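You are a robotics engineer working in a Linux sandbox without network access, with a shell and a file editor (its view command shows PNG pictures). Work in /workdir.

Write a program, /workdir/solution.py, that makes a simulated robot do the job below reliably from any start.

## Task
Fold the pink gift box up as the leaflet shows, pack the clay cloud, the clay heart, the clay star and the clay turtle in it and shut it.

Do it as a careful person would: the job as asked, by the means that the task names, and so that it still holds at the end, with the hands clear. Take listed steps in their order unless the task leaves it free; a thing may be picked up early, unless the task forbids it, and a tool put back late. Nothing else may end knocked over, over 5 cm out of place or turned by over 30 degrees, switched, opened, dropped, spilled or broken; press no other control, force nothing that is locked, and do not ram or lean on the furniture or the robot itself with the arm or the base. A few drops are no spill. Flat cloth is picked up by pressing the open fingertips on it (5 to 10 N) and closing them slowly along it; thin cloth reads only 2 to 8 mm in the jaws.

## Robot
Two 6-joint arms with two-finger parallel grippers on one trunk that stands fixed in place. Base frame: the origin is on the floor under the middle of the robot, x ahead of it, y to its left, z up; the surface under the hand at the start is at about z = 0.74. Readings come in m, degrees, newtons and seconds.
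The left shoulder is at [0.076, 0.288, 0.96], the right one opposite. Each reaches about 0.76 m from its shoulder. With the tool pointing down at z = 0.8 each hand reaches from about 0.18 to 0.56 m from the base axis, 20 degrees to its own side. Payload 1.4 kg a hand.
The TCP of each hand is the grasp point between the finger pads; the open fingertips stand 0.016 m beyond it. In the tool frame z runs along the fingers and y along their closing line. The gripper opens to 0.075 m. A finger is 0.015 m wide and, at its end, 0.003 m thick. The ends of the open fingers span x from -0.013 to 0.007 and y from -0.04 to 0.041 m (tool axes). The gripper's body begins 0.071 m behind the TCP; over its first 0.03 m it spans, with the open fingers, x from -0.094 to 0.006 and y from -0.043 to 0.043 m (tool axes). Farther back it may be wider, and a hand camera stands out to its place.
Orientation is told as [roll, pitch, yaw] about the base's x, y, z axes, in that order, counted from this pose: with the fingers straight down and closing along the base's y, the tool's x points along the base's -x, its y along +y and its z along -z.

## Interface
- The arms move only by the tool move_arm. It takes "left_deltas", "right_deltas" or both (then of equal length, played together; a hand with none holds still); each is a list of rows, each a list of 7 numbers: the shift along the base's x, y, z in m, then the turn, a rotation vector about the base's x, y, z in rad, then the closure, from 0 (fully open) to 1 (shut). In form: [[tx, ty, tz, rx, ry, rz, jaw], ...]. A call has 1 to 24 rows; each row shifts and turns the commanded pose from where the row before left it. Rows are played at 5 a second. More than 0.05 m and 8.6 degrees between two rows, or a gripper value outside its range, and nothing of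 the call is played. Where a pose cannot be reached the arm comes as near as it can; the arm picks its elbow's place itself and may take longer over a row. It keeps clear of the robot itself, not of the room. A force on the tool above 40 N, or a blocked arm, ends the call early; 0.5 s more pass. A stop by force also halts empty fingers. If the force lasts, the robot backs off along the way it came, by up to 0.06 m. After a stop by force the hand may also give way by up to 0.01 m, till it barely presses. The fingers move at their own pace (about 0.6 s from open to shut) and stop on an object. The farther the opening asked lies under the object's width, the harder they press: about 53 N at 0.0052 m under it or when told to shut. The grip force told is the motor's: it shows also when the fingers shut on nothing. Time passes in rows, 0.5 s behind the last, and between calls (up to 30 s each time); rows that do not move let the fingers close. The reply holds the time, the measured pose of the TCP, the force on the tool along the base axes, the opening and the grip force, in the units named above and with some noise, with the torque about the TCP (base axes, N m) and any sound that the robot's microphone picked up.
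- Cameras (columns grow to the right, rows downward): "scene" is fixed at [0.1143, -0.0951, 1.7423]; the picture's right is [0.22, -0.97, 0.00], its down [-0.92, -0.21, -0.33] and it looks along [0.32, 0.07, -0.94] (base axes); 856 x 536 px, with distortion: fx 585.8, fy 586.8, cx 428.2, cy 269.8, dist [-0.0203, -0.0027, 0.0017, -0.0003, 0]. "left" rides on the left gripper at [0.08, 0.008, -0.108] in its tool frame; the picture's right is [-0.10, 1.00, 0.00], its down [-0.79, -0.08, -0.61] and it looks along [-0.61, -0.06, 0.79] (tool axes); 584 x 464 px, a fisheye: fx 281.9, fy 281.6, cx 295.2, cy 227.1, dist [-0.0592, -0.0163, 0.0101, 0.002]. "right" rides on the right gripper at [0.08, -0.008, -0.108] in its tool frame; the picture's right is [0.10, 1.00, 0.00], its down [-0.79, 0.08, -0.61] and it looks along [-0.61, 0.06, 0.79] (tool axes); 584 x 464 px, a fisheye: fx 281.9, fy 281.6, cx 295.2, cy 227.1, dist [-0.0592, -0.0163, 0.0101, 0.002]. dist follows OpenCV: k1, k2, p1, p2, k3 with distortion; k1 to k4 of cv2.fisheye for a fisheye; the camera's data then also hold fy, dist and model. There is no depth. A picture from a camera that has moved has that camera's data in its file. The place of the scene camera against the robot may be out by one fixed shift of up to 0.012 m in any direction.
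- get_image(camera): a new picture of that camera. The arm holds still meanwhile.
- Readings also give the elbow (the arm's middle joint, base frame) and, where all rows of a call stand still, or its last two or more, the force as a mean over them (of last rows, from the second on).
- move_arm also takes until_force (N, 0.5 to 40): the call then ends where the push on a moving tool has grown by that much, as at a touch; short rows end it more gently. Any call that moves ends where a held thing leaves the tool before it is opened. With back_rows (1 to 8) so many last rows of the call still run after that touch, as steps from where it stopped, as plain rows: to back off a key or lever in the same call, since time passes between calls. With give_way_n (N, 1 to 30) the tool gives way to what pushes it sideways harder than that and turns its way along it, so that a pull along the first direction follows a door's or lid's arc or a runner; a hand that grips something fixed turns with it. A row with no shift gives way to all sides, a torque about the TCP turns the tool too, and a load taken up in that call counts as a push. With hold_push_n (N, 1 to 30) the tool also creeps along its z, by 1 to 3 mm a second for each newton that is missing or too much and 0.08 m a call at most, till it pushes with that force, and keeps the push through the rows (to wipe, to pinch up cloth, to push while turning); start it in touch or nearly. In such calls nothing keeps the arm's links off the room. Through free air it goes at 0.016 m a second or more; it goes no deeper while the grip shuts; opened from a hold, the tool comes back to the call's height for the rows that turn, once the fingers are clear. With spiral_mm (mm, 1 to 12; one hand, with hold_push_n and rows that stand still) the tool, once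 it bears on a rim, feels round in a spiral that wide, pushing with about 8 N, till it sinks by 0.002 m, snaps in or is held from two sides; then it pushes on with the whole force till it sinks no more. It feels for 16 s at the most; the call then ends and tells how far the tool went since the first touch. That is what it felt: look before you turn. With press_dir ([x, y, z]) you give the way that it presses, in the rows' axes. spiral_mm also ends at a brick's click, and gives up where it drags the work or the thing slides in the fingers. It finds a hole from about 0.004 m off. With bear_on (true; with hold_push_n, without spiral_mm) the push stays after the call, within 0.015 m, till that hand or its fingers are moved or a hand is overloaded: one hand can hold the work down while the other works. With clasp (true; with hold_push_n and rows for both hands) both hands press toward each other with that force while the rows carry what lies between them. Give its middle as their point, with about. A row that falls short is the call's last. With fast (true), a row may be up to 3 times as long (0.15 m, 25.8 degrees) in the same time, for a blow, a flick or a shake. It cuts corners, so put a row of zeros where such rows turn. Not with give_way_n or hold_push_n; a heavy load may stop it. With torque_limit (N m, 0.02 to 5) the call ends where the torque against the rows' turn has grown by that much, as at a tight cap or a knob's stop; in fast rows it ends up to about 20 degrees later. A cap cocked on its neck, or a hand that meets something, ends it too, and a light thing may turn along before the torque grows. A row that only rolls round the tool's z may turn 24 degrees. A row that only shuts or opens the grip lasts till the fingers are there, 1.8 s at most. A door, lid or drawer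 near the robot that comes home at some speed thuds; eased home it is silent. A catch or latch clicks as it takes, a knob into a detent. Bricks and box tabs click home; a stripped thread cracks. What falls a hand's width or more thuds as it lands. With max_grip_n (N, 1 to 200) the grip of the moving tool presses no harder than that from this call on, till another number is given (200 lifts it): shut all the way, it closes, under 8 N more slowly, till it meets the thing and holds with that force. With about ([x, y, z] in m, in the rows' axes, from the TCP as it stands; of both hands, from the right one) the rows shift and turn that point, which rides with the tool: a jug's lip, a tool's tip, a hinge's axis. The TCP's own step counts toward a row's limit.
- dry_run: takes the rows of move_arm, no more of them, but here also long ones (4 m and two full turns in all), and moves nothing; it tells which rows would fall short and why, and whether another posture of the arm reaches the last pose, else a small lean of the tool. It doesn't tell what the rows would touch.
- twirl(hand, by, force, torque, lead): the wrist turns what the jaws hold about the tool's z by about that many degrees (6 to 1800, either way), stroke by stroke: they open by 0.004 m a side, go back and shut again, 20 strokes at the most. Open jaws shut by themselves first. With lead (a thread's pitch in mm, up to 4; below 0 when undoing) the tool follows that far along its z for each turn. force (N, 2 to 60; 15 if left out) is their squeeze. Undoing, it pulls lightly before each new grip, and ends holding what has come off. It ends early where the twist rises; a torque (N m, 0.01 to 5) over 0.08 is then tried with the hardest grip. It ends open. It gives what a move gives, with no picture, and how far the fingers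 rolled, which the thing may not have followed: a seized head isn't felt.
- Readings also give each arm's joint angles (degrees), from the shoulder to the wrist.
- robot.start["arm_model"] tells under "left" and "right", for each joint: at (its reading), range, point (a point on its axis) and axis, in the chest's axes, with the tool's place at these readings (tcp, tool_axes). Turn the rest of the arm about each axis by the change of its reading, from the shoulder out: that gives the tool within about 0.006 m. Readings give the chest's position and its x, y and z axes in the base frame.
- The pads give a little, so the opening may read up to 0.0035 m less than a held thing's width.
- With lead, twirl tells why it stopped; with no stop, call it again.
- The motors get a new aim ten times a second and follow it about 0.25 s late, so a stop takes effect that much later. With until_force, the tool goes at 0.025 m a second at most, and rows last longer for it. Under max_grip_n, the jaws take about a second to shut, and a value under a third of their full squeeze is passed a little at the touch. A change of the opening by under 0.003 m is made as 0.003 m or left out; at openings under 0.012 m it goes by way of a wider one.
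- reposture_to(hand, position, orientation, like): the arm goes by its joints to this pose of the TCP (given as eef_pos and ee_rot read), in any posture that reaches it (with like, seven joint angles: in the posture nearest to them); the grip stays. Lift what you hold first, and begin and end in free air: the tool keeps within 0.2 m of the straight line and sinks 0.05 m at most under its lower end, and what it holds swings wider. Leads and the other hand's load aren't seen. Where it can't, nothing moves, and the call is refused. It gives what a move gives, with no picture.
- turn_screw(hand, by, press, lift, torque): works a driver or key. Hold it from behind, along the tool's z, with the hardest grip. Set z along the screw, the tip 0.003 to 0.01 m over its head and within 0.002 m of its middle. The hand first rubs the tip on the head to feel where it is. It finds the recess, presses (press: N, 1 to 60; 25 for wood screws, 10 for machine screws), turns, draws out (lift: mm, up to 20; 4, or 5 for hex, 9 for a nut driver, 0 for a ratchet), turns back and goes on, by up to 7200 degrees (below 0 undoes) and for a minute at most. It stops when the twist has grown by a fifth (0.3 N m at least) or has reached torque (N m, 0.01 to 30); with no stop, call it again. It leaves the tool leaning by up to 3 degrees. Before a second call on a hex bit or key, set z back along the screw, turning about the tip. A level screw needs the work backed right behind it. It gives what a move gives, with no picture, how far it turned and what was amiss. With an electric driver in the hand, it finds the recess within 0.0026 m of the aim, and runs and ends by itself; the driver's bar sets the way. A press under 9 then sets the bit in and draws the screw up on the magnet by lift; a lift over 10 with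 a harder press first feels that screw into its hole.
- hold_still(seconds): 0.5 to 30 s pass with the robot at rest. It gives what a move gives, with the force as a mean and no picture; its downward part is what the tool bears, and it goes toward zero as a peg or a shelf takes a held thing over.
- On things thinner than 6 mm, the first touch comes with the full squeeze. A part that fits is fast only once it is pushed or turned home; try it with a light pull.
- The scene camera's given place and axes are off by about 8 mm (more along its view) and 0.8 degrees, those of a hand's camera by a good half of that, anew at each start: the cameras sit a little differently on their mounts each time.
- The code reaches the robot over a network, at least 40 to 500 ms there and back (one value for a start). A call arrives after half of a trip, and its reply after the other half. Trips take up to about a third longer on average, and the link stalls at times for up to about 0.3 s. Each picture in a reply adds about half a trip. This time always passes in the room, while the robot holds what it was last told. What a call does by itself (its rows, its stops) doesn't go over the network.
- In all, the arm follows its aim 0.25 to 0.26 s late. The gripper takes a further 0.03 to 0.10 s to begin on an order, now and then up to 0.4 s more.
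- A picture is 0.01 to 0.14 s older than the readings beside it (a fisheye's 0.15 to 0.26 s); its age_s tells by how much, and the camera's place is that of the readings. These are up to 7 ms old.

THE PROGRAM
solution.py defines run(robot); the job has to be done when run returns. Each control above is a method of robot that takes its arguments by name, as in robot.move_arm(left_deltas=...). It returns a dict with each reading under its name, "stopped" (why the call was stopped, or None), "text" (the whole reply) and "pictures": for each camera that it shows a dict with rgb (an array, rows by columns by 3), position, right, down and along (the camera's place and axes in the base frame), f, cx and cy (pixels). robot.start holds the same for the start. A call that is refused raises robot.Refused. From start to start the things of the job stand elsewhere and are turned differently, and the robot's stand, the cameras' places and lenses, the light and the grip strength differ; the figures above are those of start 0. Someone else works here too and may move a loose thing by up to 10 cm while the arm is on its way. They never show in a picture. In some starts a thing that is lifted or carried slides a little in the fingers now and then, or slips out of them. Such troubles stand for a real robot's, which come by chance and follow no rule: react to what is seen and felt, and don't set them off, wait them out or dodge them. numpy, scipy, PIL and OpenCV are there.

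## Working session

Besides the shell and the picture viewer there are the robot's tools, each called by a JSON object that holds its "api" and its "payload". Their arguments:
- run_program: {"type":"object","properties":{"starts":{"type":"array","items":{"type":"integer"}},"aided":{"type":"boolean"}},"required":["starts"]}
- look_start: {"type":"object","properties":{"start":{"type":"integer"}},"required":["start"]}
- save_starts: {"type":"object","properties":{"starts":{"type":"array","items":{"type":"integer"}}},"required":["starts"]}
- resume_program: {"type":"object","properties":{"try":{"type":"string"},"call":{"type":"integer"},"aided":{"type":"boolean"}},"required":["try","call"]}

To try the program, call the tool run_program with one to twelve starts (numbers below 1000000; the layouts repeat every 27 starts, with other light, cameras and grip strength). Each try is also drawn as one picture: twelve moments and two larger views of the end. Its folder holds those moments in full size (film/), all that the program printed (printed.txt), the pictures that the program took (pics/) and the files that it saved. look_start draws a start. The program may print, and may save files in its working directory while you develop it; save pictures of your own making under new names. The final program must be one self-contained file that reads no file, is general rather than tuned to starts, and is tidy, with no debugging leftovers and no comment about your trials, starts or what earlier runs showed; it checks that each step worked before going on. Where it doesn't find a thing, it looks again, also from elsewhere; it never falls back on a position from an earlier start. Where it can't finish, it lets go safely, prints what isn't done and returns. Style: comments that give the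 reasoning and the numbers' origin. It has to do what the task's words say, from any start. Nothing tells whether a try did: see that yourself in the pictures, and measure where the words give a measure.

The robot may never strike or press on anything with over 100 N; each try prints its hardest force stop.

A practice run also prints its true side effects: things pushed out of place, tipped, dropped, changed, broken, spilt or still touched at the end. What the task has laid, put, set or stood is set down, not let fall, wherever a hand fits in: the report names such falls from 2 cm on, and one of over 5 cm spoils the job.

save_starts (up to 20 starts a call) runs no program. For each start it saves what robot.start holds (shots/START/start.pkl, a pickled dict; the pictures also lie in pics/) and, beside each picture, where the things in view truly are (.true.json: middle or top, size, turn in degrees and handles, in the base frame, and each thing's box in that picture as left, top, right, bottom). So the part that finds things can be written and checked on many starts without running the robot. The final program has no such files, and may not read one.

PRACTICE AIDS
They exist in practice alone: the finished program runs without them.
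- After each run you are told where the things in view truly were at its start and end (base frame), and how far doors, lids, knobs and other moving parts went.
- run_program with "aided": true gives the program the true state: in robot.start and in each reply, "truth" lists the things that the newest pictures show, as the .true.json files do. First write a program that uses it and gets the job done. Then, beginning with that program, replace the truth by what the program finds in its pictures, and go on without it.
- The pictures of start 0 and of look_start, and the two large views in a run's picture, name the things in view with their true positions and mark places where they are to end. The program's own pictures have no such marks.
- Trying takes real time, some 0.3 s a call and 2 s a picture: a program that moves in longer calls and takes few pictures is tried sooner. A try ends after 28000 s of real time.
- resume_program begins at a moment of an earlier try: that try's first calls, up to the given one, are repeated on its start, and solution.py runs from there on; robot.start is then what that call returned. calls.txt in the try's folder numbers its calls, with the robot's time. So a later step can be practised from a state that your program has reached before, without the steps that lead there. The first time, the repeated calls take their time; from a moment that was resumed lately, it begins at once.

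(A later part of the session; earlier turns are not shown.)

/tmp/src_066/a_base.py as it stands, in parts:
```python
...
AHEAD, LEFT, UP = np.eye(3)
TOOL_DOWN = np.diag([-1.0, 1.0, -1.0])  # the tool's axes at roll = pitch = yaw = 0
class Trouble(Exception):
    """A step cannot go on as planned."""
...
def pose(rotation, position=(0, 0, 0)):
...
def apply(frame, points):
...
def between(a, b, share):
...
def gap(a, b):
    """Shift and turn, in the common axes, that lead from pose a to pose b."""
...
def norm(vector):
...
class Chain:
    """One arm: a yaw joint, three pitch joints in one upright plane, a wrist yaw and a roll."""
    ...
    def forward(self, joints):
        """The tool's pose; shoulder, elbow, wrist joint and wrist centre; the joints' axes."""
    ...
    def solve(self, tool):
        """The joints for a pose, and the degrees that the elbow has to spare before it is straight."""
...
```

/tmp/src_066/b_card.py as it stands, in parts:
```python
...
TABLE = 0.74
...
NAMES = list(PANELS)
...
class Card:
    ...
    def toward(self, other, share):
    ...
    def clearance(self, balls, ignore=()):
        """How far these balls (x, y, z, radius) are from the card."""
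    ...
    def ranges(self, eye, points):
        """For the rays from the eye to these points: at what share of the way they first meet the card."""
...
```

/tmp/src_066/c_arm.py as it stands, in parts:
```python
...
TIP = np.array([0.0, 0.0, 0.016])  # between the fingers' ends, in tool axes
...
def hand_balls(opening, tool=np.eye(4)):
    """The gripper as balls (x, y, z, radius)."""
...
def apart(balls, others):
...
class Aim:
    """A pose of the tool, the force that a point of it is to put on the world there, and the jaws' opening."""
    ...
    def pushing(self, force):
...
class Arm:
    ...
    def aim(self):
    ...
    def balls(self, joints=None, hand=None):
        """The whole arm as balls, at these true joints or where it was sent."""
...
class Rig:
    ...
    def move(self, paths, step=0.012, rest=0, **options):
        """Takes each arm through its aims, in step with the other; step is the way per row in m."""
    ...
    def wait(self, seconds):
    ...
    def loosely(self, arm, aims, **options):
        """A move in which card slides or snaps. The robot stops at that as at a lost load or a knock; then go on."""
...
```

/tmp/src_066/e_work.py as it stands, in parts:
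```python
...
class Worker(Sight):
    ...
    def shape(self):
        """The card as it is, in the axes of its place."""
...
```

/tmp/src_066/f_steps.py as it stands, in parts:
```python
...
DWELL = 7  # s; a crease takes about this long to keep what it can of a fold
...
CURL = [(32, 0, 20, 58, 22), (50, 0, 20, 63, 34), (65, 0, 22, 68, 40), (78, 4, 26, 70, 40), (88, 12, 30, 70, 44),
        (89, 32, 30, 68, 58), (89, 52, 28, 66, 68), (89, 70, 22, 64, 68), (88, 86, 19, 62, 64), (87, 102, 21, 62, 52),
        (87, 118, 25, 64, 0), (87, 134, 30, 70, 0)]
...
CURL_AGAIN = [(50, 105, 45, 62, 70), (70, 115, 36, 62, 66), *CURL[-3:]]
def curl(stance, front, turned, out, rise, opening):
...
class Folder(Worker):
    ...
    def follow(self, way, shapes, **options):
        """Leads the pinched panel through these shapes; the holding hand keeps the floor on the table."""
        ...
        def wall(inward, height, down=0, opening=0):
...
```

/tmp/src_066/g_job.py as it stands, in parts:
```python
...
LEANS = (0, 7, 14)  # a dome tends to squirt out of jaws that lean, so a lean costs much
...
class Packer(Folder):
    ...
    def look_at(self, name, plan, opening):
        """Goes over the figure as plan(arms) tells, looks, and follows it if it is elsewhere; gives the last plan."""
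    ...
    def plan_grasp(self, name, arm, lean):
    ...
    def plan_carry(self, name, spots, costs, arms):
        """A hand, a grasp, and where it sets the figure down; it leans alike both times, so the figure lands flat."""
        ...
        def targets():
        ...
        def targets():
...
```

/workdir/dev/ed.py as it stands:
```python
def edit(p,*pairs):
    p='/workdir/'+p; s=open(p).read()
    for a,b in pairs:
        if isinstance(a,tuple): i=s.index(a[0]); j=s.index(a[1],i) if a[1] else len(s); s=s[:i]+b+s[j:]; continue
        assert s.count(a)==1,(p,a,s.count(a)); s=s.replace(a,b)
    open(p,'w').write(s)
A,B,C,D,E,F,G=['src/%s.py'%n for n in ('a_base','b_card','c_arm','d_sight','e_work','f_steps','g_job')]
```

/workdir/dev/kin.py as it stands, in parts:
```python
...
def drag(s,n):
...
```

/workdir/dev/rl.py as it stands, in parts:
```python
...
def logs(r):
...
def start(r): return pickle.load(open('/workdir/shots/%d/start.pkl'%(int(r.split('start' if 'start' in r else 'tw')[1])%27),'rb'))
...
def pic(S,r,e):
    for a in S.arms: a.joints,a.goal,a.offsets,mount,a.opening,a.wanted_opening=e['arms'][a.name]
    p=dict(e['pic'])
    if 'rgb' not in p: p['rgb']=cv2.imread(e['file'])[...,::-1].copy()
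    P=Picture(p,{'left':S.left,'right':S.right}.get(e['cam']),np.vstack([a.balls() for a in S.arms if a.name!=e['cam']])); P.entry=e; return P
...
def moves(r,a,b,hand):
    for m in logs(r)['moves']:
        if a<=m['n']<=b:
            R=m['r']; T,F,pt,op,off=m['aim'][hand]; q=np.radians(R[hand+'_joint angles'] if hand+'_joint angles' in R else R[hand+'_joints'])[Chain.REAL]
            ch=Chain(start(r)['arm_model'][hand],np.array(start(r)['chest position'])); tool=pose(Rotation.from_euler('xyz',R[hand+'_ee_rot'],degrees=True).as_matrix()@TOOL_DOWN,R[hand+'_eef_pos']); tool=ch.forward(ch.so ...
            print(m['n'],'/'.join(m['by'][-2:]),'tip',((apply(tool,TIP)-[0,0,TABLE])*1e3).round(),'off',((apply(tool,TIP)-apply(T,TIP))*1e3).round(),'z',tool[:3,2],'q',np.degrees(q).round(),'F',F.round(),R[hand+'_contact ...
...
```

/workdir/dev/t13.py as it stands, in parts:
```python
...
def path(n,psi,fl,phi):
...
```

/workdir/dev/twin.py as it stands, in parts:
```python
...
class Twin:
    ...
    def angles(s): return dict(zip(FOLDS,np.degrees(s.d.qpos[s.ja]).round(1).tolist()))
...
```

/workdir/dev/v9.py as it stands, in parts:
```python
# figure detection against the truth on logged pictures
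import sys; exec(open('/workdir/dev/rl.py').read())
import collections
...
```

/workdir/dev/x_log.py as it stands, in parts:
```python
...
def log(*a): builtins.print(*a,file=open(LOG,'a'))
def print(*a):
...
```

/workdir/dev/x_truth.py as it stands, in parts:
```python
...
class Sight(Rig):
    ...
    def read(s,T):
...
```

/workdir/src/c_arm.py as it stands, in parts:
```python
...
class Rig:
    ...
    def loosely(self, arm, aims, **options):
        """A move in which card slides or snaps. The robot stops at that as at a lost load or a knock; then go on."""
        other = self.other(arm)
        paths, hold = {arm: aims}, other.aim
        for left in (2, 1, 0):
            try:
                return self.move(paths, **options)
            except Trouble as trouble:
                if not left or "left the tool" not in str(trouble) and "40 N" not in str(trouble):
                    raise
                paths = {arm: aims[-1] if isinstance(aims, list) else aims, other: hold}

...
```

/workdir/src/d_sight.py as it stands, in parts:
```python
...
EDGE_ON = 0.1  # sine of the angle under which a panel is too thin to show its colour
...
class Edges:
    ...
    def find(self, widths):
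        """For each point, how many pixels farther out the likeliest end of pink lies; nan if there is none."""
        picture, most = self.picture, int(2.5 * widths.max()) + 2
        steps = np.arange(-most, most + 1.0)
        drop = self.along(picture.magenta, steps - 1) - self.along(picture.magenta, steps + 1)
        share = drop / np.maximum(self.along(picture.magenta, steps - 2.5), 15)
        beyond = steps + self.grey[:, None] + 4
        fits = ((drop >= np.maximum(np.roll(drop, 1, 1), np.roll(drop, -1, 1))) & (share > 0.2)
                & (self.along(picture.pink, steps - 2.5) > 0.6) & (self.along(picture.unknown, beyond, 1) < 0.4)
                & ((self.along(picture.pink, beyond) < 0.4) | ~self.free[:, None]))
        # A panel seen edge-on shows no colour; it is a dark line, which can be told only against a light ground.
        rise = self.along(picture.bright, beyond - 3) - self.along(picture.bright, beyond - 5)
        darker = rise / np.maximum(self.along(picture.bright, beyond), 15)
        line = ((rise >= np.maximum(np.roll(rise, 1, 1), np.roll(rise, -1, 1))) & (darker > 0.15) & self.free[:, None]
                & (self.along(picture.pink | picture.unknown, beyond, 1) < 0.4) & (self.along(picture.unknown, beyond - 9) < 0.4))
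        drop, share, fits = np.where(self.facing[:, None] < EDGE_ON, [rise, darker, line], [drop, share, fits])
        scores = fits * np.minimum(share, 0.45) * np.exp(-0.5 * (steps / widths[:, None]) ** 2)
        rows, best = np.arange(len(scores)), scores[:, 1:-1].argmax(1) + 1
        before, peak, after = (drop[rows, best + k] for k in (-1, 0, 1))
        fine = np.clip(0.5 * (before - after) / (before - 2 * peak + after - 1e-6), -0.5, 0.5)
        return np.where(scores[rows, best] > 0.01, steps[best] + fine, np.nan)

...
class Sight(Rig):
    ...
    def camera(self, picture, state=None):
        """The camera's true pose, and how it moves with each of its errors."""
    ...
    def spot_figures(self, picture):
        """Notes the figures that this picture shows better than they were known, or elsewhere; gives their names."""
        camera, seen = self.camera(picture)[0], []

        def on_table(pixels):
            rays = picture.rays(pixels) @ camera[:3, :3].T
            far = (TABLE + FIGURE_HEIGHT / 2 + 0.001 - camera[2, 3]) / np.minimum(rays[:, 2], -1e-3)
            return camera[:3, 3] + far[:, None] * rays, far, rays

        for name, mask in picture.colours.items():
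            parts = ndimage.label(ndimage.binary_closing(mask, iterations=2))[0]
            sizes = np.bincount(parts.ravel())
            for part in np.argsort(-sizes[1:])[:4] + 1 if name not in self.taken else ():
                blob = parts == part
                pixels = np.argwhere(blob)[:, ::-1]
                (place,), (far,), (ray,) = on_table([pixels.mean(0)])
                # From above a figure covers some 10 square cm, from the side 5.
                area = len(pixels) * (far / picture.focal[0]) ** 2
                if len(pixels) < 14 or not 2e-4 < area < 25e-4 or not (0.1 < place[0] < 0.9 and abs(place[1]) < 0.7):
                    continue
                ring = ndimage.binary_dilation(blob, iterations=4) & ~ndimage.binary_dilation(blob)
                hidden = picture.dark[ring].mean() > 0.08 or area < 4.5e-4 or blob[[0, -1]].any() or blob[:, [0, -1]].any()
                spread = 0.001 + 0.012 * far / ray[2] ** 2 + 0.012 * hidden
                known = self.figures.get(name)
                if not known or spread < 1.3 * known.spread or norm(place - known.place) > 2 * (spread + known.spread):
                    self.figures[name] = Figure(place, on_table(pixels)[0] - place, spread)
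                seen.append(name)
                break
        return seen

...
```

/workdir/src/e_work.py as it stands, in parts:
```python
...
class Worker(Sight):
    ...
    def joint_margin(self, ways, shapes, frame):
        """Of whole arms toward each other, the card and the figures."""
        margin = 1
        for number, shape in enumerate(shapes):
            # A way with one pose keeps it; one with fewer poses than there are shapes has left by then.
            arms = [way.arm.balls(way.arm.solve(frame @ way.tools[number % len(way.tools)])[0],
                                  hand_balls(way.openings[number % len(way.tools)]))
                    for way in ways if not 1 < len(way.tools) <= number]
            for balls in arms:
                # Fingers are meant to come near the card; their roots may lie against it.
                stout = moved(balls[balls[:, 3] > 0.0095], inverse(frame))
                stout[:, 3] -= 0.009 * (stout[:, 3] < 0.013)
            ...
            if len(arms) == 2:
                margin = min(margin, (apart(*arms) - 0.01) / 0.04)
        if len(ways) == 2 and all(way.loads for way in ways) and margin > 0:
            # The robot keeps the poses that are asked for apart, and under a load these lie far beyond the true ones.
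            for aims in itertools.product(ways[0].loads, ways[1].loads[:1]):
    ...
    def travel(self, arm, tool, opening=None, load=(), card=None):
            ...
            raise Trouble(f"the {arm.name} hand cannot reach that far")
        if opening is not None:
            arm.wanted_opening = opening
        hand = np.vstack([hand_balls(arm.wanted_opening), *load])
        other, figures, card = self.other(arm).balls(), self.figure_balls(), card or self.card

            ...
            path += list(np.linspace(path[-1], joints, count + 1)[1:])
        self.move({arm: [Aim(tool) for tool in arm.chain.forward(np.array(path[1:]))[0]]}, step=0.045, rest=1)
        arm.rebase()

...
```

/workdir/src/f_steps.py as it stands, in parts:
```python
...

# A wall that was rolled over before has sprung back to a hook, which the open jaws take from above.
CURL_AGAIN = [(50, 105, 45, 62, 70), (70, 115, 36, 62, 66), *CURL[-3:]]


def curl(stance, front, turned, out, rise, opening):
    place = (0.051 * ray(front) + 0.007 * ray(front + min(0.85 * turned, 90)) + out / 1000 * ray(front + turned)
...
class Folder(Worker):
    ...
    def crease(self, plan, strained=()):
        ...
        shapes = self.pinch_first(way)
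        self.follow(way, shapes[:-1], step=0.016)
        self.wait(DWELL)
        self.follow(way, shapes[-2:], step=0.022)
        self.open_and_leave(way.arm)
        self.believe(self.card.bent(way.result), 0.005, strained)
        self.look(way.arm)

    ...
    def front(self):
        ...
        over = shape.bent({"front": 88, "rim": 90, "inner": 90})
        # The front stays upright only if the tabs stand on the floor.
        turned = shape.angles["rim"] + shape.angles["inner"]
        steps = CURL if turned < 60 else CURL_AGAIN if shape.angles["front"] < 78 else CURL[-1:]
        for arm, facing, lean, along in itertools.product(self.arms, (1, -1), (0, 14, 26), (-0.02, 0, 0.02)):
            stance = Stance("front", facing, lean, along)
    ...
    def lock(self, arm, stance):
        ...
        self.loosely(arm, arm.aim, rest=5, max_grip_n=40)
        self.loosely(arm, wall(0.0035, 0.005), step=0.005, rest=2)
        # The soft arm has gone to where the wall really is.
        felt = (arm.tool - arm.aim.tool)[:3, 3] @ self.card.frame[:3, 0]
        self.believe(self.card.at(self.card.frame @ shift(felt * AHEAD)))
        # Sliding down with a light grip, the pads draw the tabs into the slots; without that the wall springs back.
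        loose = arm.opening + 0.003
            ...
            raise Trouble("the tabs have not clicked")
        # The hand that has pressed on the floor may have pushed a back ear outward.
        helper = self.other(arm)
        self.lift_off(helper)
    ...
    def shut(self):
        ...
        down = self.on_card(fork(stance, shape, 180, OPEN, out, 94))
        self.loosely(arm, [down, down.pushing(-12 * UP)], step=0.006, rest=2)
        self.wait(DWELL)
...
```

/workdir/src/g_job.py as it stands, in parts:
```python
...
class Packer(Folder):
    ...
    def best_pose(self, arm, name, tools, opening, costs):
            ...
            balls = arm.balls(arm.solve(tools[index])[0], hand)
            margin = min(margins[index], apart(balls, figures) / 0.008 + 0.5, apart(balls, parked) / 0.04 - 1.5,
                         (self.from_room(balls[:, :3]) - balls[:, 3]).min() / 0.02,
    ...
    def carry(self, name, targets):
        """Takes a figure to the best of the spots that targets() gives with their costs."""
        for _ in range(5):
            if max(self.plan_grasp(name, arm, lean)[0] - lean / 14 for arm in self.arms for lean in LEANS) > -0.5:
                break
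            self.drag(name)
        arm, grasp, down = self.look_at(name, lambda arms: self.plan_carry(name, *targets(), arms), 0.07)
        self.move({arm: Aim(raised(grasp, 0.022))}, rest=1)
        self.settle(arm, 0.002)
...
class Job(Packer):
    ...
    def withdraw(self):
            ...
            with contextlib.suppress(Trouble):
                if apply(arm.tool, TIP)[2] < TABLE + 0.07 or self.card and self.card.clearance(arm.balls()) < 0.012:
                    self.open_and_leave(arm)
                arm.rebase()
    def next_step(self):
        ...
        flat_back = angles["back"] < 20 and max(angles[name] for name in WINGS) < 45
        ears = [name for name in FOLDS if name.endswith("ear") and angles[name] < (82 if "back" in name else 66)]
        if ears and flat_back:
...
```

```bash
cd /workdir && for n in 29 41; do echo "== $n"; awk '/STEP.*raising the first/{p=1} !p' runs/066_start$n/log.txt | grep -v "  state\|then" | cut -c1-170; done; grep -B6 -A4 "no way to carry" runs/066_start27/log.txt | cut -c1-170; ls dev
```

```text
== 29
STEP 0 t=0 finding the things
  figs heart [368 205][ 9 -9] star [ 723 -242][-18 -24] turtle [ 500 -277][-14 -14] cloud [518 197][  4 -12]
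  survey [-2. -7. -2.] leaflet [0.57 0.04 0.58 0.49] left_end 0.41 [[-2.0, -0.9, 0.7, -3.5, -0.1, 0.2], [-3.1, 0.6, 0.2, 2.7, -3.2, -1.2]]
STEP 41 t=66 putting the heart aside
   look 44 l ok 123/15 [-2 -9 -2] 
   grasp 48 heart left rel 150 lean 0 tilt 0 at [1.6 8.5 6.9] tipz -0.1 op 33.8 g 13
   look 55 l ok 113/2 [-2 -9 -2] 
  figs heart [340 382][15 -7] star [ 723 -242][-18 -24] turtle [ 500 -277][-14 -14] cloud [518 194][  4 -15]
STEP 55 t=99 putting the cloud aside
   look 59 l ok 71/10 [-1 -9 -2] 
   grasp 63 cloud left rel 46 lean 0 tilt 0 at [  4.9 -14.    7.2] tipz 0.2 op 30.6 g 12
   look 73 l ok 0/0 [-1 -9 -2] 
  figs heart [340 382][15 -7] star [ 723 -242][-18 -24] turtle [ 500 -277][-14 -14] cloud [262 333][ 12 -13]
STEP 73 t=141 putting the star aside
   look 77 r ok 25/0 [-1 -9 -2] 
   look 84 r ok 69/0 [-2 -9 -2] 
   look 87 r ok 67/11 [-2 -9 -2] 
Trouble in putting the star aside: no way to carry the star
   at 87 [('<lambda>', 2358), ('put_aside', 2278), ('carry', 2223), ('look_at', 2177), ('<lambda>', 2223), ('plan_carry', 2214)]
   look 94 s ok 164/1 [ -2 -10  -2] 
   look 102 rls ok 526/20 [-2 -9 -2] 
  figs heart [340 382][15 -7] star [ 591 -252][-15 -18] turtle [ 500 -277][-14 -14] cloud [262 332][ 12 -14]
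STEP 102 t=201 putting the star aside
   look 105 r ok 67/3 [-1 -9 -2] 
Trouble in putting the star aside: no way to carry the star
   at 105 [('<lambda>', 2358), ('put_aside', 2278), ('carry', 2223), ('look_at', 2177), ('<lambda>', 2223), ('plan_carry', 2214)]
   look 112 s ok 164/1 [ -2 -10  -2] 
   look 120 rls ok 529/16 [ -1 -10  -2] 
  figs heart [340 382][15 -7] star [ 591 -252][-15 -18] turtle [ 500 -277][-14 -14] cloud [263 332][ 13 -14]
STEP 120 t=235 putting the star aside
   look 123 r ok 67/4 [ -2 -10  -2] 
Trouble in putting the star aside: no way to carry the star
   at 123 [('<lambda>', 2358), ('put_aside', 2278), ('carry', 2223), ('look_at', 2177), ('<lambda>', 2223), ('plan_carry', 2214)]
   look 130 s ok 162/1 [ -2 -10  -2] 
   look 138 rls ok 525/18 [ -2 -10  -2] 
  figs heart [340 382][15 -7] star [ 590 -252][-16 -18] turtle [ 499 -277][-15 -14] cloud [263 333][ 13 -13]
STEP 138 t=269 putting the star aside
   look 141 r ok 123/2 [-2 -9 -2] 
   look 150 r ok 112/3 [ -2 -11  -3] 
   look 153 r ok 100/0 [ -2 -10  -2] 
   grasp 159 star right rel 120 lean 7 tilt 0 at [-24.   13.7   8.2] tipz -1.6 op 37.2 g 13
   look 169 r ok 104/0 [-2 -9 -2] 
  figs heart [340 382][15 -7] star [316 -11][ -2 -10] turtle [ 502 -279][-12 -16] cloud [263 333][ 13 -13]
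STEP 169 t=324 putting the star aside
   look 174 l ok 89/9 [-3 -9 -2] 
   grasp 180 star left rel 14 lean 0 tilt 0 at [-9.5  4.6  6.2] tipz 2.1 op 36.5 g 12
   look 188 l ok 77/3 [-3 -9 -2] 
  figs heart [344 382][19 -7] star [413 388][ 12 -11] turtle [ 502 -279][-12 -16] cloud [263 333][ 13 -13]
STEP 188 t=363 putting the turtle aside
   look 192 r ok 136/0 [ -3 -10  -2] 
   grasp 198 turtle right rel 165 lean 0 tilt 0 at [-25.9   1.2   4.2] tipz -2.7 op 32.0 g 13
   look 208 r ok 161/2 [-4 -9 -2] 
  figs heart [344 382][19 -7] star [413 388][ 12 -11] turtle [295 -36][-1 -7] cloud [263 333][ 13 -13]
STEP 208 t=401 putting the turtle aside
   look 212 l ok 154/2 [-4 -9 -2] 
   grasp 216 turtle left rel 151 lean 0 tilt 0 at [-10.8   0.7   6. ] tipz 1.9 op 33.7 g 13
   look 225 l fair 40/9 x5 [-4 -9 -2] 
  figs heart [345 382][20 -7] star [414 387][ 13 -12] turtle [338 310][16 -9] cloud [266 340][16 -6]
== 41
STEP 0 t=0 finding the things
  figs heart [382 246][-27  16] star [ 626 -287][-6 27] turtle [ 756 -129][-9 33] cloud [501 124][-21  18]
  survey [-10.  16.   2.] leaflet [0.54 0.08 0.63 0.53] left_end 0.41 [[4.0, 1.4, -0.2, 7.4, 1.2, -0.4], [2.4, -0.4, 0.8, -1.1, -0.7, 2.7]]
STEP 41 t=59 putting the heart aside
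   look 44 l ok 31/0 [-10  15   2] 
   grasp 48 heart left rel 149 lean 0 tilt 0 at [ -1.  -36.7   4. ] tipz -2.8 op 33.8 g 16
   look 55 l ok 124/6 [-11  16   2] 
  figs heart [339 407][-35  22] star [ 626 -287][-6 27] turtle [ 756 -129][-9 33] cloud [496 127][-26  21]
STEP 55 t=91 putting the cloud aside
   look 59 l ok 92/8 [-11  15   2] 
Trouble in putting the cloud aside: no way to carry the cloud
   at 59 [('<lambda>', 2358), ('put_aside', 2278), ('carry', 2223), ('look_at', 2177), ('<lambda>', 2223), ('plan_carry', 2214)]
   look 67 s ok 213/0 [-11  16   2] 
   look 75 rls ok 606/0 [-11  17   2] 
  figs heart [347 396][-27  11] star [ 631 -284][-1 30] turtle [ 756 -127][-9 35] cloud [503 125][-19  19]
STEP 75 t=126 putting the cloud aside
   look 79 l ok 95/7 [-11  16   2] 
Trouble in putting the cloud aside: no way to carry the cloud
   at 79 [('<lambda>', 2358), ('put_aside', 2278), ('carry', 2223), ('look_at', 2177), ('<lambda>', 2223), ('plan_carry', 2214)]
   look 87 s ok 213/0 [-11  16   2] 
   look 95 rls ok 605/0 [-11  17   2] 
  figs heart [347 396][-27  11] star [ 631 -283][-1 31] turtle [ 756 -127][-9 35] cloud [503 126][-19  20]
STEP 95 t=162 putting the cloud aside
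   look 99 l ok 95/6 [-11  16   2] 
Trouble in putting the cloud aside: no way to carry the cloud
   at 99 [('<lambda>', 2358), ('put_aside', 2278), ('carry', 2223), ('look_at', 2177), ('<lambda>', 2223), ('plan_carry', 2214)]
   look 107 s ok 213/0 [-11  17   2] 
   look 115 rls ok 606/1 [-11  17   2] 
  figs heart [346 396][-28  11] star [ 631 -283][-1 31] turtle [ 756 -126][-9 36] cloud [503 126][-19  20]
STEP 115 t=200 putting the cloud aside
   look 118 l ok 123/2 [-11  16   3] 
   look 124 l ok 148/1 [-12  18   3] 
   look 127 l ok 90/3 [-13  17   3] 
   grasp 131 cloud left rel 132 lean 1 tilt 0 at [-24.2  22.5   5. ] tipz -2.2 op 35.8 g 16
   look 139 l ok 76/3 [-14  17   3] 
  figs heart [339 405][-35  20] star [ 631 -283][-1 31] turtle [ 756 -126][-9 36] cloud [414 407][-41  22]
STEP 139 t=245 putting the turtle aside
   look 143 r ok 88/0 [-13  17   3] 
   look 150 r ok 152/0 [-12  16   2] 
   look 153 r ok 124/1 [-12  17   3] 
   look 160 r ok 171/0 [-12  15   2] 
   look 163 r ok 47/0 [-12  16   3] 
   look 172 r ok 74/0 x5 [-18  12   3] 
   look 175 r ok 95/2 [-17  12   3] 
   grasp 179 turtle right rel 171 lean 0 tilt 0 at [  1.7 -22.4   5.9] tipz -1.0 op 31.2 g 10
   look 187 r ok 106/0 [-17  11   3] 
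  figs heart [339 405][-35  20] star [ 630 -283][-2 31] turtle [264  41][-16  11] cloud [414 407][-41  22]
STEP 187 t=332 putting the turtle aside
   look 191 l ok 127/0 [-17  11   3] 
   grasp 197 turtle left rel 9 lean 1 tilt 0 at [-20.3  14.1   6.1] tipz 1.9 op 31.7 g 15
   look 206 l ok 0/0 [-17  11   3] 
  figs heart [339 405][-35  20] star [ 630 -283][-2 31] turtle [263 357][-38   8] cloud [414 407][-41  22]
STEP 206 t=371 putting the star aside
   look 210 r ok 8/0 [-18  12   3] 
   look 216 r ok 67/0 [-18  13   3] 
   look 219 r ok 82/0 [-19  13   3] 
   grasp 223 star right rel 162 lean 0 tilt 0 at [ -1.3 -21.7   5.6] tipz -1.4 op 36.2 g 16
   look 231 r ok 97/0 [-17  13   3] 
  figs heart [339 405][-35  20] star [261  37][-17  11] turtle [263 357][-38   8] cloud [414 407][-41  22]
STEP 231 t=418 putting the star aside
   look 235 l ok 129/3 [-18  12   3] 
   grasp 242 star left rel 162 lean 0 tilt 0 at [-18.4  18.8   5.9] tipz 2.0 op 37.0 g 14
   look 251 l ok 148/13 [-20  14   3] 
  figs heart [337 404][-37  19] star [344 334][-39  19] turtle [266 360][-35  11] cloud [414 407][-41  22]
      then 30.0 g 12
      then 29.4 g 9
   look 734 l ok 77/1 [-8 -8 -1] rim=85+5
  state [ 0.421 -0.043 84.109] front=90 rim=90 inner=90 back=30 flap=75 ls=90 lfe=90 lbe=87 lw=92 rs=90 rfe=90 rbe=89 rw=92
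  figs heart [411 380][-9 -3] star [383  -8][-9 -5] turtle [397 -68][-10 -11] cloud [442 -26][-11 -22]
STEP 734 t=1445 packing the heart
Trouble in packing the heart: no way to carry the heart
   at 734 [('<lambda>', 2384), ('pack', 2299), ('carry', 2223), ('look_at', 2167), ('<lambda>', 2223), ('plan_carry', 2214)]
   look 741 s ok 194/0 [-8 -7 -1] rim=85+5
   look 749 rls ok 514/23 [-8 -7 -1] rim=85+5
  state [ 0.421 -0.042 83.6  ] front=90 rim=90 inner=90 back=30 flap=75 ls=90 lfe=90 lbe=87 lw=92 rs=90 rfe=90 rbe=88 rw=92
build.sh
c1.pkl
c1.py
c2.py
c3.py
calib.pkl
calib.py
calib2.py
diag.py
dry.py
e1.py
e10.py
e11.py
e12.py
e13.py
e14.py
e15.py
e2.py
e3.py
e4.py
e5.py
e6.py
e7.py
e8.py
e9.py
ed.py
f.sh
kin.py
kin.sh
lg.sh
lib.py
mk.sh
old_a_base.py
p1.py
p2.py
q2.py
q3.py
q5.py
rect.py
rl.py
sheet.py
stiff.py
t1.py
t10.py
t11.py
t12.py
t13.py
t14.py
t15.py
t16.py
t17.py
t18.py
t19.py
t2.py
t20.py
t3.py
t4.py
t5.py
t6.py
t7.py
t8.py
t9.py
tj.py
tj.sh
tw.py
twin.py
two.sh
u1.py
u2.py
u3.py
u4.py
u5.py
u6.py
u7.py
u8.py
u9.sh
v1.py
v2.py
v3.py
v4.py
v5.py
v6.py
v7.py
v8.py
v9.py
x_lab.py
x_log.py
x_ops.py
x_simple.py
x_truth.py
```

```bash
cd /workdir && python - <<'E'
exec(open('/workdir/dev/rl.py').read())
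import re,collections
out=collections.defaultdict(list); sq=[]
for d in sorted(glob.glob('/workdir/runs/06[356]_start*')):
    r=d.split('/')[-1]
    try: L=logs(r)
    except Exception: continue
    steps=[(int(m[1]),m[2]) for m in re.finditer(r'STEP (\d+) t=\d+ (.*)',open(d+'/log.txt').read())]
    ch={h:Chain(start(r)['arm_model'][h],np.array(start(r)['chest position'])) for h in ('left','right')}
    M=L['moves']
    def tip(m,h):
        R=m['r']; T,F,pt,op,off=m['aim'][h]; tool=pose(Rotation.from_euler('xyz',R[h+'_ee_rot'],degrees=True).as_matrix()@TOOL_DOWN,R[h+'_eef_pos']); tool=ch[h].forward(ch[h].solve(tool)[0]+off)[0]
        return tool,T
    for i,m in enumerate(M):
        if m['by'][-1]=='wait' and M[i-1]['by'][-1]=='follow':
            name=[s for n,s in steps if n<m['n']][-1]; name=re.sub(r'\d |left |right ','',name)
            lag=[(norm(apply(a,TIP)-apply(b,TIP))*1e3,np.degrees(norm(gap(a,b)[3:]))) for a,b in (tip(m,h) for h in ch)]
            out[name].append((round(max(l[0] for l in lag)),round(max(l[1] for l in lag)),r[1:3]+'/'+r[9:]))
        if m['by'][-2:]==['lock','loosely'] and M[i-1]['by'][-2:]==['lock','loosely'] and M[i-2]['by'][-2:]!=['lock','loosely']:
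            for k in (i,i+1):
              h=max(ch,key=lambda h:M[k]['aim'][h][1][2]); sq.append((r[1:3]+'/'+r[9:],round(M[k]['r'][h+'_opening']*1e3,1),round((apply(tip(M[k],h)[0],TIP)[2]-TABLE)*1e3)))
for k,v in out.items(): print(k,len(v),'median',np.median([a[0] for a in v]),sorted(v)[::-1][:10])
print(sq[1::2])
E
sed -n 60,149p src/b_card.py
```

```text
folding ears 113 median 3.0 [(52, 25, '66/31'), (14, 4, '66/48'), (9, 3, '66/31'), (9, 2, '63/5'), (8, 2, '65/14'), (8, 1, '65/24'), (6, 2, '66/48'), (6, 2, '65/14'), (6, 1, '65/14'), (6, 1, '63/13')]
raising the front 27 median 6.0 [(15, 2, '66/48'), (11, 2, '66/28'), (11, 1, '66/27'), (10, 2, '65/12'), (10, 2, '63/0'), (9, 2, '65/10'), (8, 2, '66/42'), (8, 2, '65/17'), (8, 1, '65/18'), (7, 2, '66/52')]
raising the back 26 median 6.0 [(22, 5, '66/31'), (20, 5, '66/33'), (9, 1, '66/41'), (8, 1, '65/21'), (8, 1, '63/16'), (7, 1, '66/48'), (7, 1, '66/28'), (7, 1, '66/27'), (6, 2, '65/10'), (6, 1, '66/37')]
bending the wing 50 median 4.0 [(17, 4, '66/31'), (15, 3, '66/33'), (13, 2, '66/33'), (12, 2, '66/37'), (10, 2, '66/41'), (8, 2, '66/31'), (7, 2, '66/48'), (7, 1, '66/51'), (6, 2, '65/8'), (6, 2, '65/18')]
bending the flap 24 median 5.0 [(13, 2, '66/37'), (10, 2, '65/8'), (10, 2, '63/16'), (8, 2, '65/18'), (7, 3, '65/6'), (7, 1, '65/21'), (6, 1, '66/42'), (6, 1, '66/33'), (6, 1, '66/29'), (6, 1, '65/12')]
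[('63/0', 8.4, 4), ('63/13', 8.4, 6), ('63/16', 8.5, 7), ('63/19', 8.6, 3), ('63/19', 8.6, 8), ('63/20', 8.4, 5), ('63/5', 8.6, 6), ('65/10', 8.7, 4), ('65/12', 8.8, 6), ('65/17', 8.5, 6), ('65/18', 8.7, 7), ('65/21', 8.5, 6), ('65/24', 8.6, 5), ('65/25', 8.5, 4), ('65/6', 8.6, 5), ('65/8', 8.6, 9), ('66/27', 8.6, 6), ('66/28', 8.8, 7), ('66/29', 8.5, 4), ('66/31', 8.5, 4), ('66/33', 8.5, 6), ('66/37', 8.5, 6), ('66/41', 5.4, 29), ('66/41', 8.6, 9), ('66/42', 8.5, 5), ('66/48', 8.5, 7), ('66/51', 8.5, 7), ('66/52', 8.4, 5)]
        """Which of these points of the flat blank lie on this panel."""
        x, y = points[..., 0, None], points[..., 1, None]
        (ax, ay), (bx, by) = self.outline.T, np.roll(self.outline, -1, 0).T
        crossed = ((ay > y) != (by > y)) & (x < ax + (y - ay) * (bx - ax) / (by - ay + 1e-12))
        return crossed.sum(-1) % 2 == 1


PANELS = {name: Panel(*data) for name, data in cut().items()}
NAMES = list(PANELS)
FOLDS = NAMES[1:]
BOUNDS = np.array([panel.bounds.T for panel in PANELS.values()])


def outlines():
    """Points along the cut edges and creases: panel number, place, outward normal, and whether it is a cut edge."""
    found = []
    for number, panel in enumerate(PANELS.values()):
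        for a, b in zip(panel.outline, np.roll(panel.outline, -1, 0)):
            count, normal = round(norm(b - a) / 0.007), unit([b[1] - a[1], a[0] - b[0]])
            for point in np.linspace(a, b, 2 * count + 1)[1::2]:
                is_cut = not any(other.holds(point + 0.0008 * normal) for other in PANELS.values())
                if is_cut or panel.parent and PANELS[panel.parent].holds(point + 0.0008 * normal):
                    found.append((number, [*point, 0], [*normal, 0], is_cut))
    return map(np.array, zip(*found))


EDGE_PANEL, EDGE_POINT, EDGE_NORMAL, EDGE_CUT = outlines()


def place_at(x, y, heading):
    return pose(about(UP, heading), np.stack(np.broadcast_arrays(x, y, TABLE), -1))


def flat_place(frame):
    return np.array([*frame[:2, 3], np.degrees(np.arctan2(frame[1, 0], frame[0, 0]))])


def kept(deepest):
    """The angle at which a crease rests after it was held for some seconds at this angle.

    Measured: it is elastic for 13 degrees, and springs back by half a degree more for each degree it keeps.
    """
    return max(0.0, (deepest - 13) / 1.52)


class Card:
    """The floor's pose and every crease's angle in degrees."""

    def __init__(self, frame, angles=None):
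        self.frame = frame
        self.angles = dict.fromkeys(FOLDS, 0.0) | (angles or {})
        self.frames = {"floor": frame}  # for each panel, from the flat blank to where it now is
        for name in FOLDS:
            panel = PANELS[name]
            self.frames[name] = self.frames[panel.parent] @ hinge(panel.crease, panel.axis, self.angles[name])
        self.onto = np.array(list(self.frames.values()))
        self.into = inverse(self.onto)

    def bent(self, angles):
        return Card(self.frame, self.angles | angles)

    def at(self, frame):
        return Card(frame, self.angles)

    def toward(self, other, share):
        return Card(between(self.frame, other.frame, share),
                    {name: angle + share * (other.angles[name] - angle) for name, angle in self.angles.items()})

    def axes(self, name):
        """The crease axes of a panel as they have turned with it."""
        return self.frames[name] @ PANELS[name].axes

    def rims(self):
        return np.vstack([apply(self.frames[name], panel.rim) for name, panel in PANELS.items()])

    def clearance(self, balls, ignore=()):
        """How far these balls (x, y, z, radius) are from the card."""
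        heeded = [name not in ignore for name in NAMES]
        local = apply(self.into[heeded], balls[:, :3])
        beside = (local[..., :2] @ BOUNDS[heeded, :2] - BOUNDS[heeded, 2:]).max(-1, initial=0)
        over = np.maximum(np.abs(local[..., 2] - CARD / 2) - CARD / 2, 0)
        return (np.hypot(beside, over) - balls[:, 3]).min(initial=1)

    def ranges(self, eye, points):
        """For the rays from the eye to these points: at what share of the way they first meet the card."""
        start, ends = apply(self.into, eye)[:, None], apply(self.into, points)
        shares = (CARD / 2 - start[..., 2]) / (ends[..., 2] - start[..., 2] + 1e-12)
        met = start[..., :2] + shares[..., None] * (ends - start)[..., :2]
        inside = (met @ BOUNDS[:, :2] - BOUNDS[:, 2:]).max(-1) < 0.001
        return np.where(inside & (shares > 0), shares, np.inf).min(0)
```

```bash
cd /workdir && python - <<'E'
exec(open('/workdir/dev/ed.py').read())
edit(D,('''        drop, share, fits = np.where(self.facing[:, None] < EDGE_ON, [rise, darker, line], [drop, share, fits])
''','''        edge_on = (self.facing < EDGE_ON) & self.free
        drop, share, fits = np.where(edge_on[:, None], [rise, darker, line], [drop, share, fits])
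'''),
('''(darker > 0.15) & self.free[:, None]
''','''(darker > 0.15)
'''),
('''                ring = ndimage.binary_dilation(blob, iterations=4)''','''                # The lid's outside bears a print.
                if self.card.ranges(camera[:3, 3], place[None], ["lid"])[0] < 0.9:
                    continue
                ring = ndimage.binary_dilation(blob, iterations=4)'''))
edit(B,('''    def ranges(self, eye, points):''','''    def ranges(self, eye, points, names=NAMES):'''),
('''        return np.where(inside & (shares > 0), shares, np.inf).min(0)''','''        return np.where(inside & (shares > 0), shares, np.inf)[[name in names for name in NAMES]].min(0)'''))
edit(C,('''        for left in (2, 1, 0):
            try:
                return self.move(paths, **options)
            except Trouble as trouble:
                if not left or "left the tool" not in str(trouble) and "40 N" not in str(trouble):
                    raise
''','''        patience = 8
        while True:
            try:
                return self.move(paths, **options)
            except Trouble as trouble:
                patience -= 1 if "left the tool" in str(trouble) else 3 if "40 N" in str(trouble) else patience
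                if patience <= 0:
                    raise
'''))
edit(E,('''        if len(ways) == 2 and all(way.loads for way in ways) and margin > 0:
''','''        if len(ways) == 2 and margin > 0:
            # In a wide turn a hand may sweep through the other one.
            for number in range(1, len(shapes)):
                pairs = [way.tools[[min(n, len(way.tools) - 1) for n in (number - 1, number)]] for way in ways]
                count = 1 + int(np.degrees(norm(gap(*pairs[0])[3:])) / 22)
                for share in np.arange(1, count) / count:
                    arms = [way.arm.balls(way.arm.solve(frame @ between(*pair, share))[0], hand_balls(way.openings[-1]))
                            for way, pair in zip(ways, pairs)]
                    margin = min(margin, (apart(*arms) - 0.01) / 0.04)
        if len(ways) == 2 and all(way.loads for way in ways) and margin > 0:
'''),
('''        if opening is not None:
            arm.wanted_opening = opening
        hand = np.vstack([hand_balls(arm.wanted_opening), *load])
''','''        opening = arm.wanted_opening if opening is None else opening
        hand = np.vstack([hand_balls(opening), *load])
'''),
('''        self.move({arm: [Aim(tool) for tool in arm.chain.forward(np.array(path[1:]))[0]]}, step=0.045, rest=1)
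''','''        # Jaws that opened within the box would bend its ears out.
        free = next((n for n, joints in enumerate(path) if clearance(joints) > 0.012), len(path) - 1)
        self.move({arm: [Aim(tool, opening=opening if n >= free else None)
                         for n, tool in enumerate(arm.chain.forward(np.array(path[1:] + path[-1:]))[0])]}, step=0.045)
'''))
edit(F,('''        self.follow(way, shapes[:-1], step=0.016)
        self.wait(DWELL)
''','''        self.follow(way, shapes[:-1], step=0.016)
        if norm(apply(way.arm.tool, TIP) - apply(way.arm.aim.tool, TIP)) > 0.03:
            self.follow(way, [shapes[-2], shapes[0].toward(shapes[-1], 0.6)], step=0.022)
            raise Trouble(f"the {way.name} does not come along")
        self.wait(DWELL)
'''),
('''        self.loosely(arm, wall(0.0035, 0.005), step=0.005, rest=2)
''','''        self.loosely(arm, wall(0.0035, 0.005), step=0.005, rest=2)
        # Front, ear and inner wall read 8.5 mm together.
        if not 0.007 < arm.opening < 0.012 or apply(arm.tool, TIP)[2] > TABLE + 0.02:
            raise Trouble("the inner wall is not down")
'''),
('''        # The hand that has pressed on the floor may have pushed a back ear outward.
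''','''        # The hand on the floor is close to the back ears, and the next step depends on these.
'''),
('down.pushing(-12 * UP)','down.pushing(-7 * UP)'))
edit(G,('''                if apply(arm.tool, TIP)[2] < TABLE + 0.07 or self.card and self.card.clearance(arm.balls()) < 0.012:
''','''                if arm.wanted_opening < arm.opening - 0.001 or apply(arm.tool, TIP)[2] < TABLE + 0.07 \\
                        or self.card and self.card.clearance(arm.balls()) < 0.012:
'''),
('(82 if "back" in name else 66)','(83 if "back" in name else 66)'))
E
grep -n "class Trouble" -A4 src/a_base.py; grep -n "def between" -A8 src/a_base.py; cat dev/tj.sh dev/kin.sh; sed -n 1,60p dev/u8.py
```

```text
20:class Trouble(Exception):
21-    """A step cannot go on as planned."""
22-
23-
24-def turn(rotvec):
62:def between(a, b, share):
63-    return pose(turn(share * rotvec(b[:3, :3] @ a[:3, :3].T)) @ a[:3, :3],
64-                a[:3, 3] + share * (b[:3, 3] - a[:3, 3]))
65-
66-
67-def gap(a, b):
68-    """Shift and turn, in the common axes, that lead from pose a to pose b."""
69-    return np.concatenate([b[:3, 3] - a[:3, 3], rotvec(b[:3, :3] @ a[:3, :3].T)])
70-
#!/bin/sh
# tj.sh "starts" opts : twin runs, two at a time
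cd /workdir; S="$1"; shift; for n in $S; do echo $n; done | xargs -P 2 -I{} sh -c "timeout 540 python dev/tj.py {} $* > /tmp/o{}.txt 2>&1; cat /tmp/o{}.txt | tail -5"
#!/bin/sh
cd /workdir; S="$1"; shift; for n in $S; do echo $n; done | xargs -P 2 -I{} sh -c "timeout 400 python3 dev/kin.py {} $* 2>&1 | tail -12"
# u8.py x y dir [key=value]: shut in the twin
exec(open('/workdir/dev/tw.py').read())
x,y,a=map(float,sys.argv[1:4]); kw=dict(err=.7,seed=0)|{k:float(v) for k,v in (t.split('=') for t in sys.argv[4:])}; kw['seed']=int(kw['seed'])
verbose=kw.pop('v',0); flap=kw.pop('flap',75); wing=kw.pop('wing',93); back=kw.pop('back',29); lid=kw.pop('lid',0); off=np.array([kw.pop('dx',0),kw.pop('dy',0),kw.pop('dz',0)])/1e3
ang={'front':90,'rim':89,'inner':91,'left side':(90,89),'right side':(90,89),'left front ear':(90,84),'right front ear':(90,84),'left back ear':(90,90),'right back ear':(90,90),'back':back,'lid':lid,'flap':flap,'left wing':wing,'right wing':wing}
B=place_at(x,y,a); mass=kw.pop('mass',.05); W=Twin(20,box=B,angles=ang,figs=FAR,**kw); W.m.body('floor').mass+=mass; W.run(.5); W.start['truth']=W.truth(); J=Folder(W); J.check_lid=lambda:0; J.heard='click'; J.taken=set(FIG)
_m=W.move_arm; worst=dict(flap=0,tilt=0)
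def mv(**k):
    r=_m(**k); A=W.angles(); t=np.degrees(np.arccos(min(1,W.frame()[2,2]))); worst['flap']=max(worst['flap'],A['flap']); worst['tilt']=round(max(worst['tilt'],t))
    h=next(iter(k))[:-7]; T=inverse(W.frame())@W.ch[h].forward(W.d.qpos[W.qa[h]])[0]; o=W.opening(h)
    if verbose and (A['back']>60 or verbose>1): print(W.calls,'b %.0f l %.0f f %.0f'%(A['back'],A['lid'],A['flap']),((flat_place(W.frame())-[x,y,a])*[1e3,1e3,1]).round(),'t%.0f'%t,sorted([tuple((apply(T,TIP+[0,s*o/2,0])*1e3).round().astype(int)[::2].tolist()) for s in (1,-1)]),'op %.0f'%(o*1e3),{c.replace('left ','l').replace('right ','r'):v for c,v in W.contacts(.6).items() if not any(f in c for f in FIG)})
    return r
W.move_arm=mv
_oc=J.on_card; J.on_card=lambda aim: _oc(aim).within(shift(J.card.frame[:3,:3]@off)) if sys._getframe(1).f_code.co_name in('shut','<listcomp>') else _oc(aim)
try: J.shut(); W.run(2)
except Trouble as e: print('TROUBLE',e)
A=W.angles(); print(' '.join(sys.argv[1:]),'->',A['back'],A['lid'],A['flap'],worst,((flat_place(W.frame())-flat_place(J.card.frame))*[1e3,1e3,1]).round(),W.hits or '')
if verbose: W.sheet('pics/w.jpg',calls=range(W.calls-17,W.calls+1),views=((flat_place(W.frame())[2]+90,5),),size=.4)
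```

```bash
cd /workdir && python - <<'E'
exec(open('/workdir/dev/ed.py').read())
edit(E,('''        free = next((n for n, joints in enumerate(path) if clearance(joints) > 0.012), len(path) - 1)
''','''        free = next((n for n, joints in enumerate(path) if opening <= arm.wanted_opening or clearance(joints) > 0.012),
                    len(path) - 1)
'''))
edit(F,('''            self.follow(way, [shapes[-2], shapes[0].toward(shapes[-1], 0.6)], step=0.022)
''',''),
(('''

# A wall that was rolled over before''','def curl('),'''

def curl_steps(front, turned):
    """A wall that was rolled over before has sprung back to a hook, which the open jaws take from above."""
    if turned < 60:
        return CURL
    # The front stays upright only if the tabs stand on the floor.
    if front > 78:
        return CURL[-1:]
    out = np.interp(turned, [70, 105], [28, 45])
    return [(front, turned, out, 62, 70), ((front + 90) / 2, turned + 10, 0.8 * out, 62, 66),
            *(step for step in CURL if step[1] > min(turned + 10, 100))]


'''),
('''        # The front stays upright only if the tabs stand on the floor.
        turned = shape.angles["rim"] + shape.angles["inner"]
        steps = CURL if turned < 60 else CURL_AGAIN if shape.angles["front"] < 78 else CURL[-1:]
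''','''        turned = shape.angles["rim"] + shape.angles["inner"]
        steps = curl_steps(shape.angles["front"], turned)
'''))
edit(G,('''        for _ in range(5):
            if max(self.plan_grasp(name, arm, lean)[0] - lean / 14 for arm in self.arms for lean in LEANS) > -0.5:
                break
            self.drag(name)
        arm, grasp, down = self.look_at(name, lambda arms: self.plan_carry(name, *targets(), arms), 0.07)
''','''        def within_reach():
            return max(self.plan_grasp(name, arm, lean)[0] - lean / 14 for arm in self.arms for lean in LEANS) > -0.5

        for left in range(6, -1, -1):
            try:
                if within_reach() or not left:
                    arm, grasp, down = self.look_at(name, lambda arms: self.plan_carry(name, *targets(), arms), 0.07)
                    break
            except Trouble:
                # A near look may show that it is just too far out after all.
                if within_reach() or not left:
                    raise
            self.drag(name)
'''),
('''apart(balls, figures) / 0.008 + 0.5, apart''','''apart(balls, figures) / 0.008 + 0.5 + 4 * self.fickle, apart'''))
E
grep -l "\.front()" dev/u*.py; cat dev/u6.py | head -30; sed -n 1,40p dev/kin.py
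```

```text
exec(open('/workdir/dev/tw.py').read())
# curl only, on a heavy floor
def trial(proc,side=82,dx=0,dz=0,stiff=1.0,verbose=False,seed=0,place=(.45,-.02,-54),arm='left',facing=None,along=.02,cmu=.35,fmu=.62,lean=0,front=40):
    ang={'left side':side,'right side':side+1,'left back ear':88,'left front ear':82,'right front ear':83,'right back ear':88,'front':front}
    W=Twin(5,box=place_at(*place),angles=ang,figs=FAR,err=0,stiff=stiff,cmu=cmu,fmu=fmu); W.m.body('floor').mass[:]=2.5; W.run(.3); W.start['truth']=W.truth(); J=Folder(W)
    arm=getattr(J,arm); J.park(J.other(arm))
    stance=max((Stance('front',f,lean,along) for f in (1,-1)),key=lambda s:min(arm.spare(J.on_card(curl(s,*c)).tool) for c in CURL))
    J.travel(arm,J.card.frame@shift([.04*-1,0,0])@curl(stance,*CURL[0]).tool,.022)
    J.card=J.card.at(J.card.frame@shift([dx/1e3,0,dz/1e3]))
    def show(tag):
        if verbose:
            B=inverse(W.frame()); t=W.reading(arm.name); o=W.opening(arm.name)
            print('  ',W.calls,tag,state(W).replace('lbe=88 ','').replace('rbe=88','').replace('rfe','r').replace('lfe','l'),sorted([tuple((apply(B@t,TIP+[0,s*o/2,0])[::2]*1e3).round().astype(int).tolist()) for s in (1,-1)]),(B[:3,:3]@arm.force)[::2].round(1),{k.replace('left ','l').replace('right ','r').replace('front ear','fe'):v for k,v in W.contacts(.8).items()})
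    try: proc(J,arm,stance,show,W)
    except Trouble as e: print('Trouble',e)
    return W
def old(J,arm,stance,show,W):
    force=np.zeros(3)
    for step in CURL:
        force=J.steer(arm,J.on_card(curl(stance,*step)),force); show(step)
    arm.wanted_opening=0; J.move({arm:arm.aim.pushing(4*UP)},rest=5,max_grip_n=60); show('squeeze')
if __name__=='__main__' and len(sys.argv)>1:
    t=time.time(); trial(old,dx=3.7,verbose=True); print(time.time()-t)
"""planner-only run: every move succeeds. kin.py LAYOUT... [stop=word] [v=1]"""
import os; os.environ['OMP_NUM_THREADS']='1'
exec(open('/workdir/dev/rl.py').read()); import json,traceback
exec(open('/workdir/dev/x_truth.py').read().split('\n')[5])
O=dict(a.split('=') for a in sys.argv[1:] if '=' in a); NS=[int(a) for a in sys.argv[1:] if '=' not in a]
def play(s,rows,options):
    s.rows+=len(next(iter(rows.values())))+4
    for a in rows:
        a.joints=a.goal.copy(); a.reading=a.chain.forward(a.joints)[0]
        a.opening=.041 if a.wanted_opening==.034 else a.wanted_opening or (.035 if 0<len(s.taken)<4 else .0087 if 'front' in [f.name for f in traceback.extract_stack()] else .0023)
    if 'lock' in [f.name for f in traceback.extract_stack()]: s.heard+='click'
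Rig.play=play
def wait(s,t): s.rows+=t*5
Rig.wait=wait
def look(s,arm,strict=True,**k): s.rows+=8; return list(s.figures)
Sight.look=look; Worker.robot_allows=lambda *a: True
def survey(s):
    T={t['name']:t for f in glob.glob(f'/workdir/shots/{N%27}/pics/*.true.json') for t in json.load(open(f))['things']}; b=T['pink gift box']
    rng=np.random.default_rng(N); j=(N>=27)*1.
    s.state[PLACE]=np.array([*b['centre'][:2],np.radians((b['yaw']+270)%360-180)])+j*rng.normal(size=3)*[.01,.01,.03]; s.card=s.card_of(s.state)
    for a in s.arms: a.offsets=j*rng.normal(size=6)*np.radians([1.5,.8,.8,3,2,3])
    for k in FIGURES:
        t=T['clay '+k]; g=np.stack(np.meshgrid(np.linspace(-1,1,21),np.linspace(-1,1,21),0),-1).reshape(-1,3); g=g[norm(g)<=1]*[.026 if k=='cloud' else .019,.017,0]
        s.figures[k]=Figure(np.array([*t['centre'][:2],.75]),g@about(UP,t['yaw']).T,.002)
    a,b=np.array(LEAF[N%27]).reshape(2,2); d=unit(b-a); A=np.array([[d[1],-d[0]],d]); s.leaflet=A,np.array([A@a-.025,A@b+[.15,.015]])
    s.bounds(np.array([[*a,0],[*b,0]]))
Job.survey=survey
_choose=Worker.choose
def choose(s,*a,**k):
    p=_choose(s,*a,**k); s.last=p; return p
Worker.choose=choose
_drag=Packer.drag
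def drag(s,n):
    a,t,p=s.plan_drag(n); pl=s.figures[n].place; OUT.append('<%s r%.2f l%.0f ro%.0f b%.0f>'%(n[0],norm((pl-a.chain.foot)[:2]),np.degrees(np.arccos(-t[2,2])),np.degrees(np.arcsin(t[2,1])),-1e3*(apply(t,TIP+[.006,0,0])-pl)@unit(p))); _drag(s,n)
Packer.drag=drag
_next=Job.next_step
def next_step(s):
    st=_next(s)
    if st and 'first' in st[0] and O.get('shove') and not hasattr(s,'shoved'):
        s.shoved=1; rng=np.random.default_rng(N+5)
```

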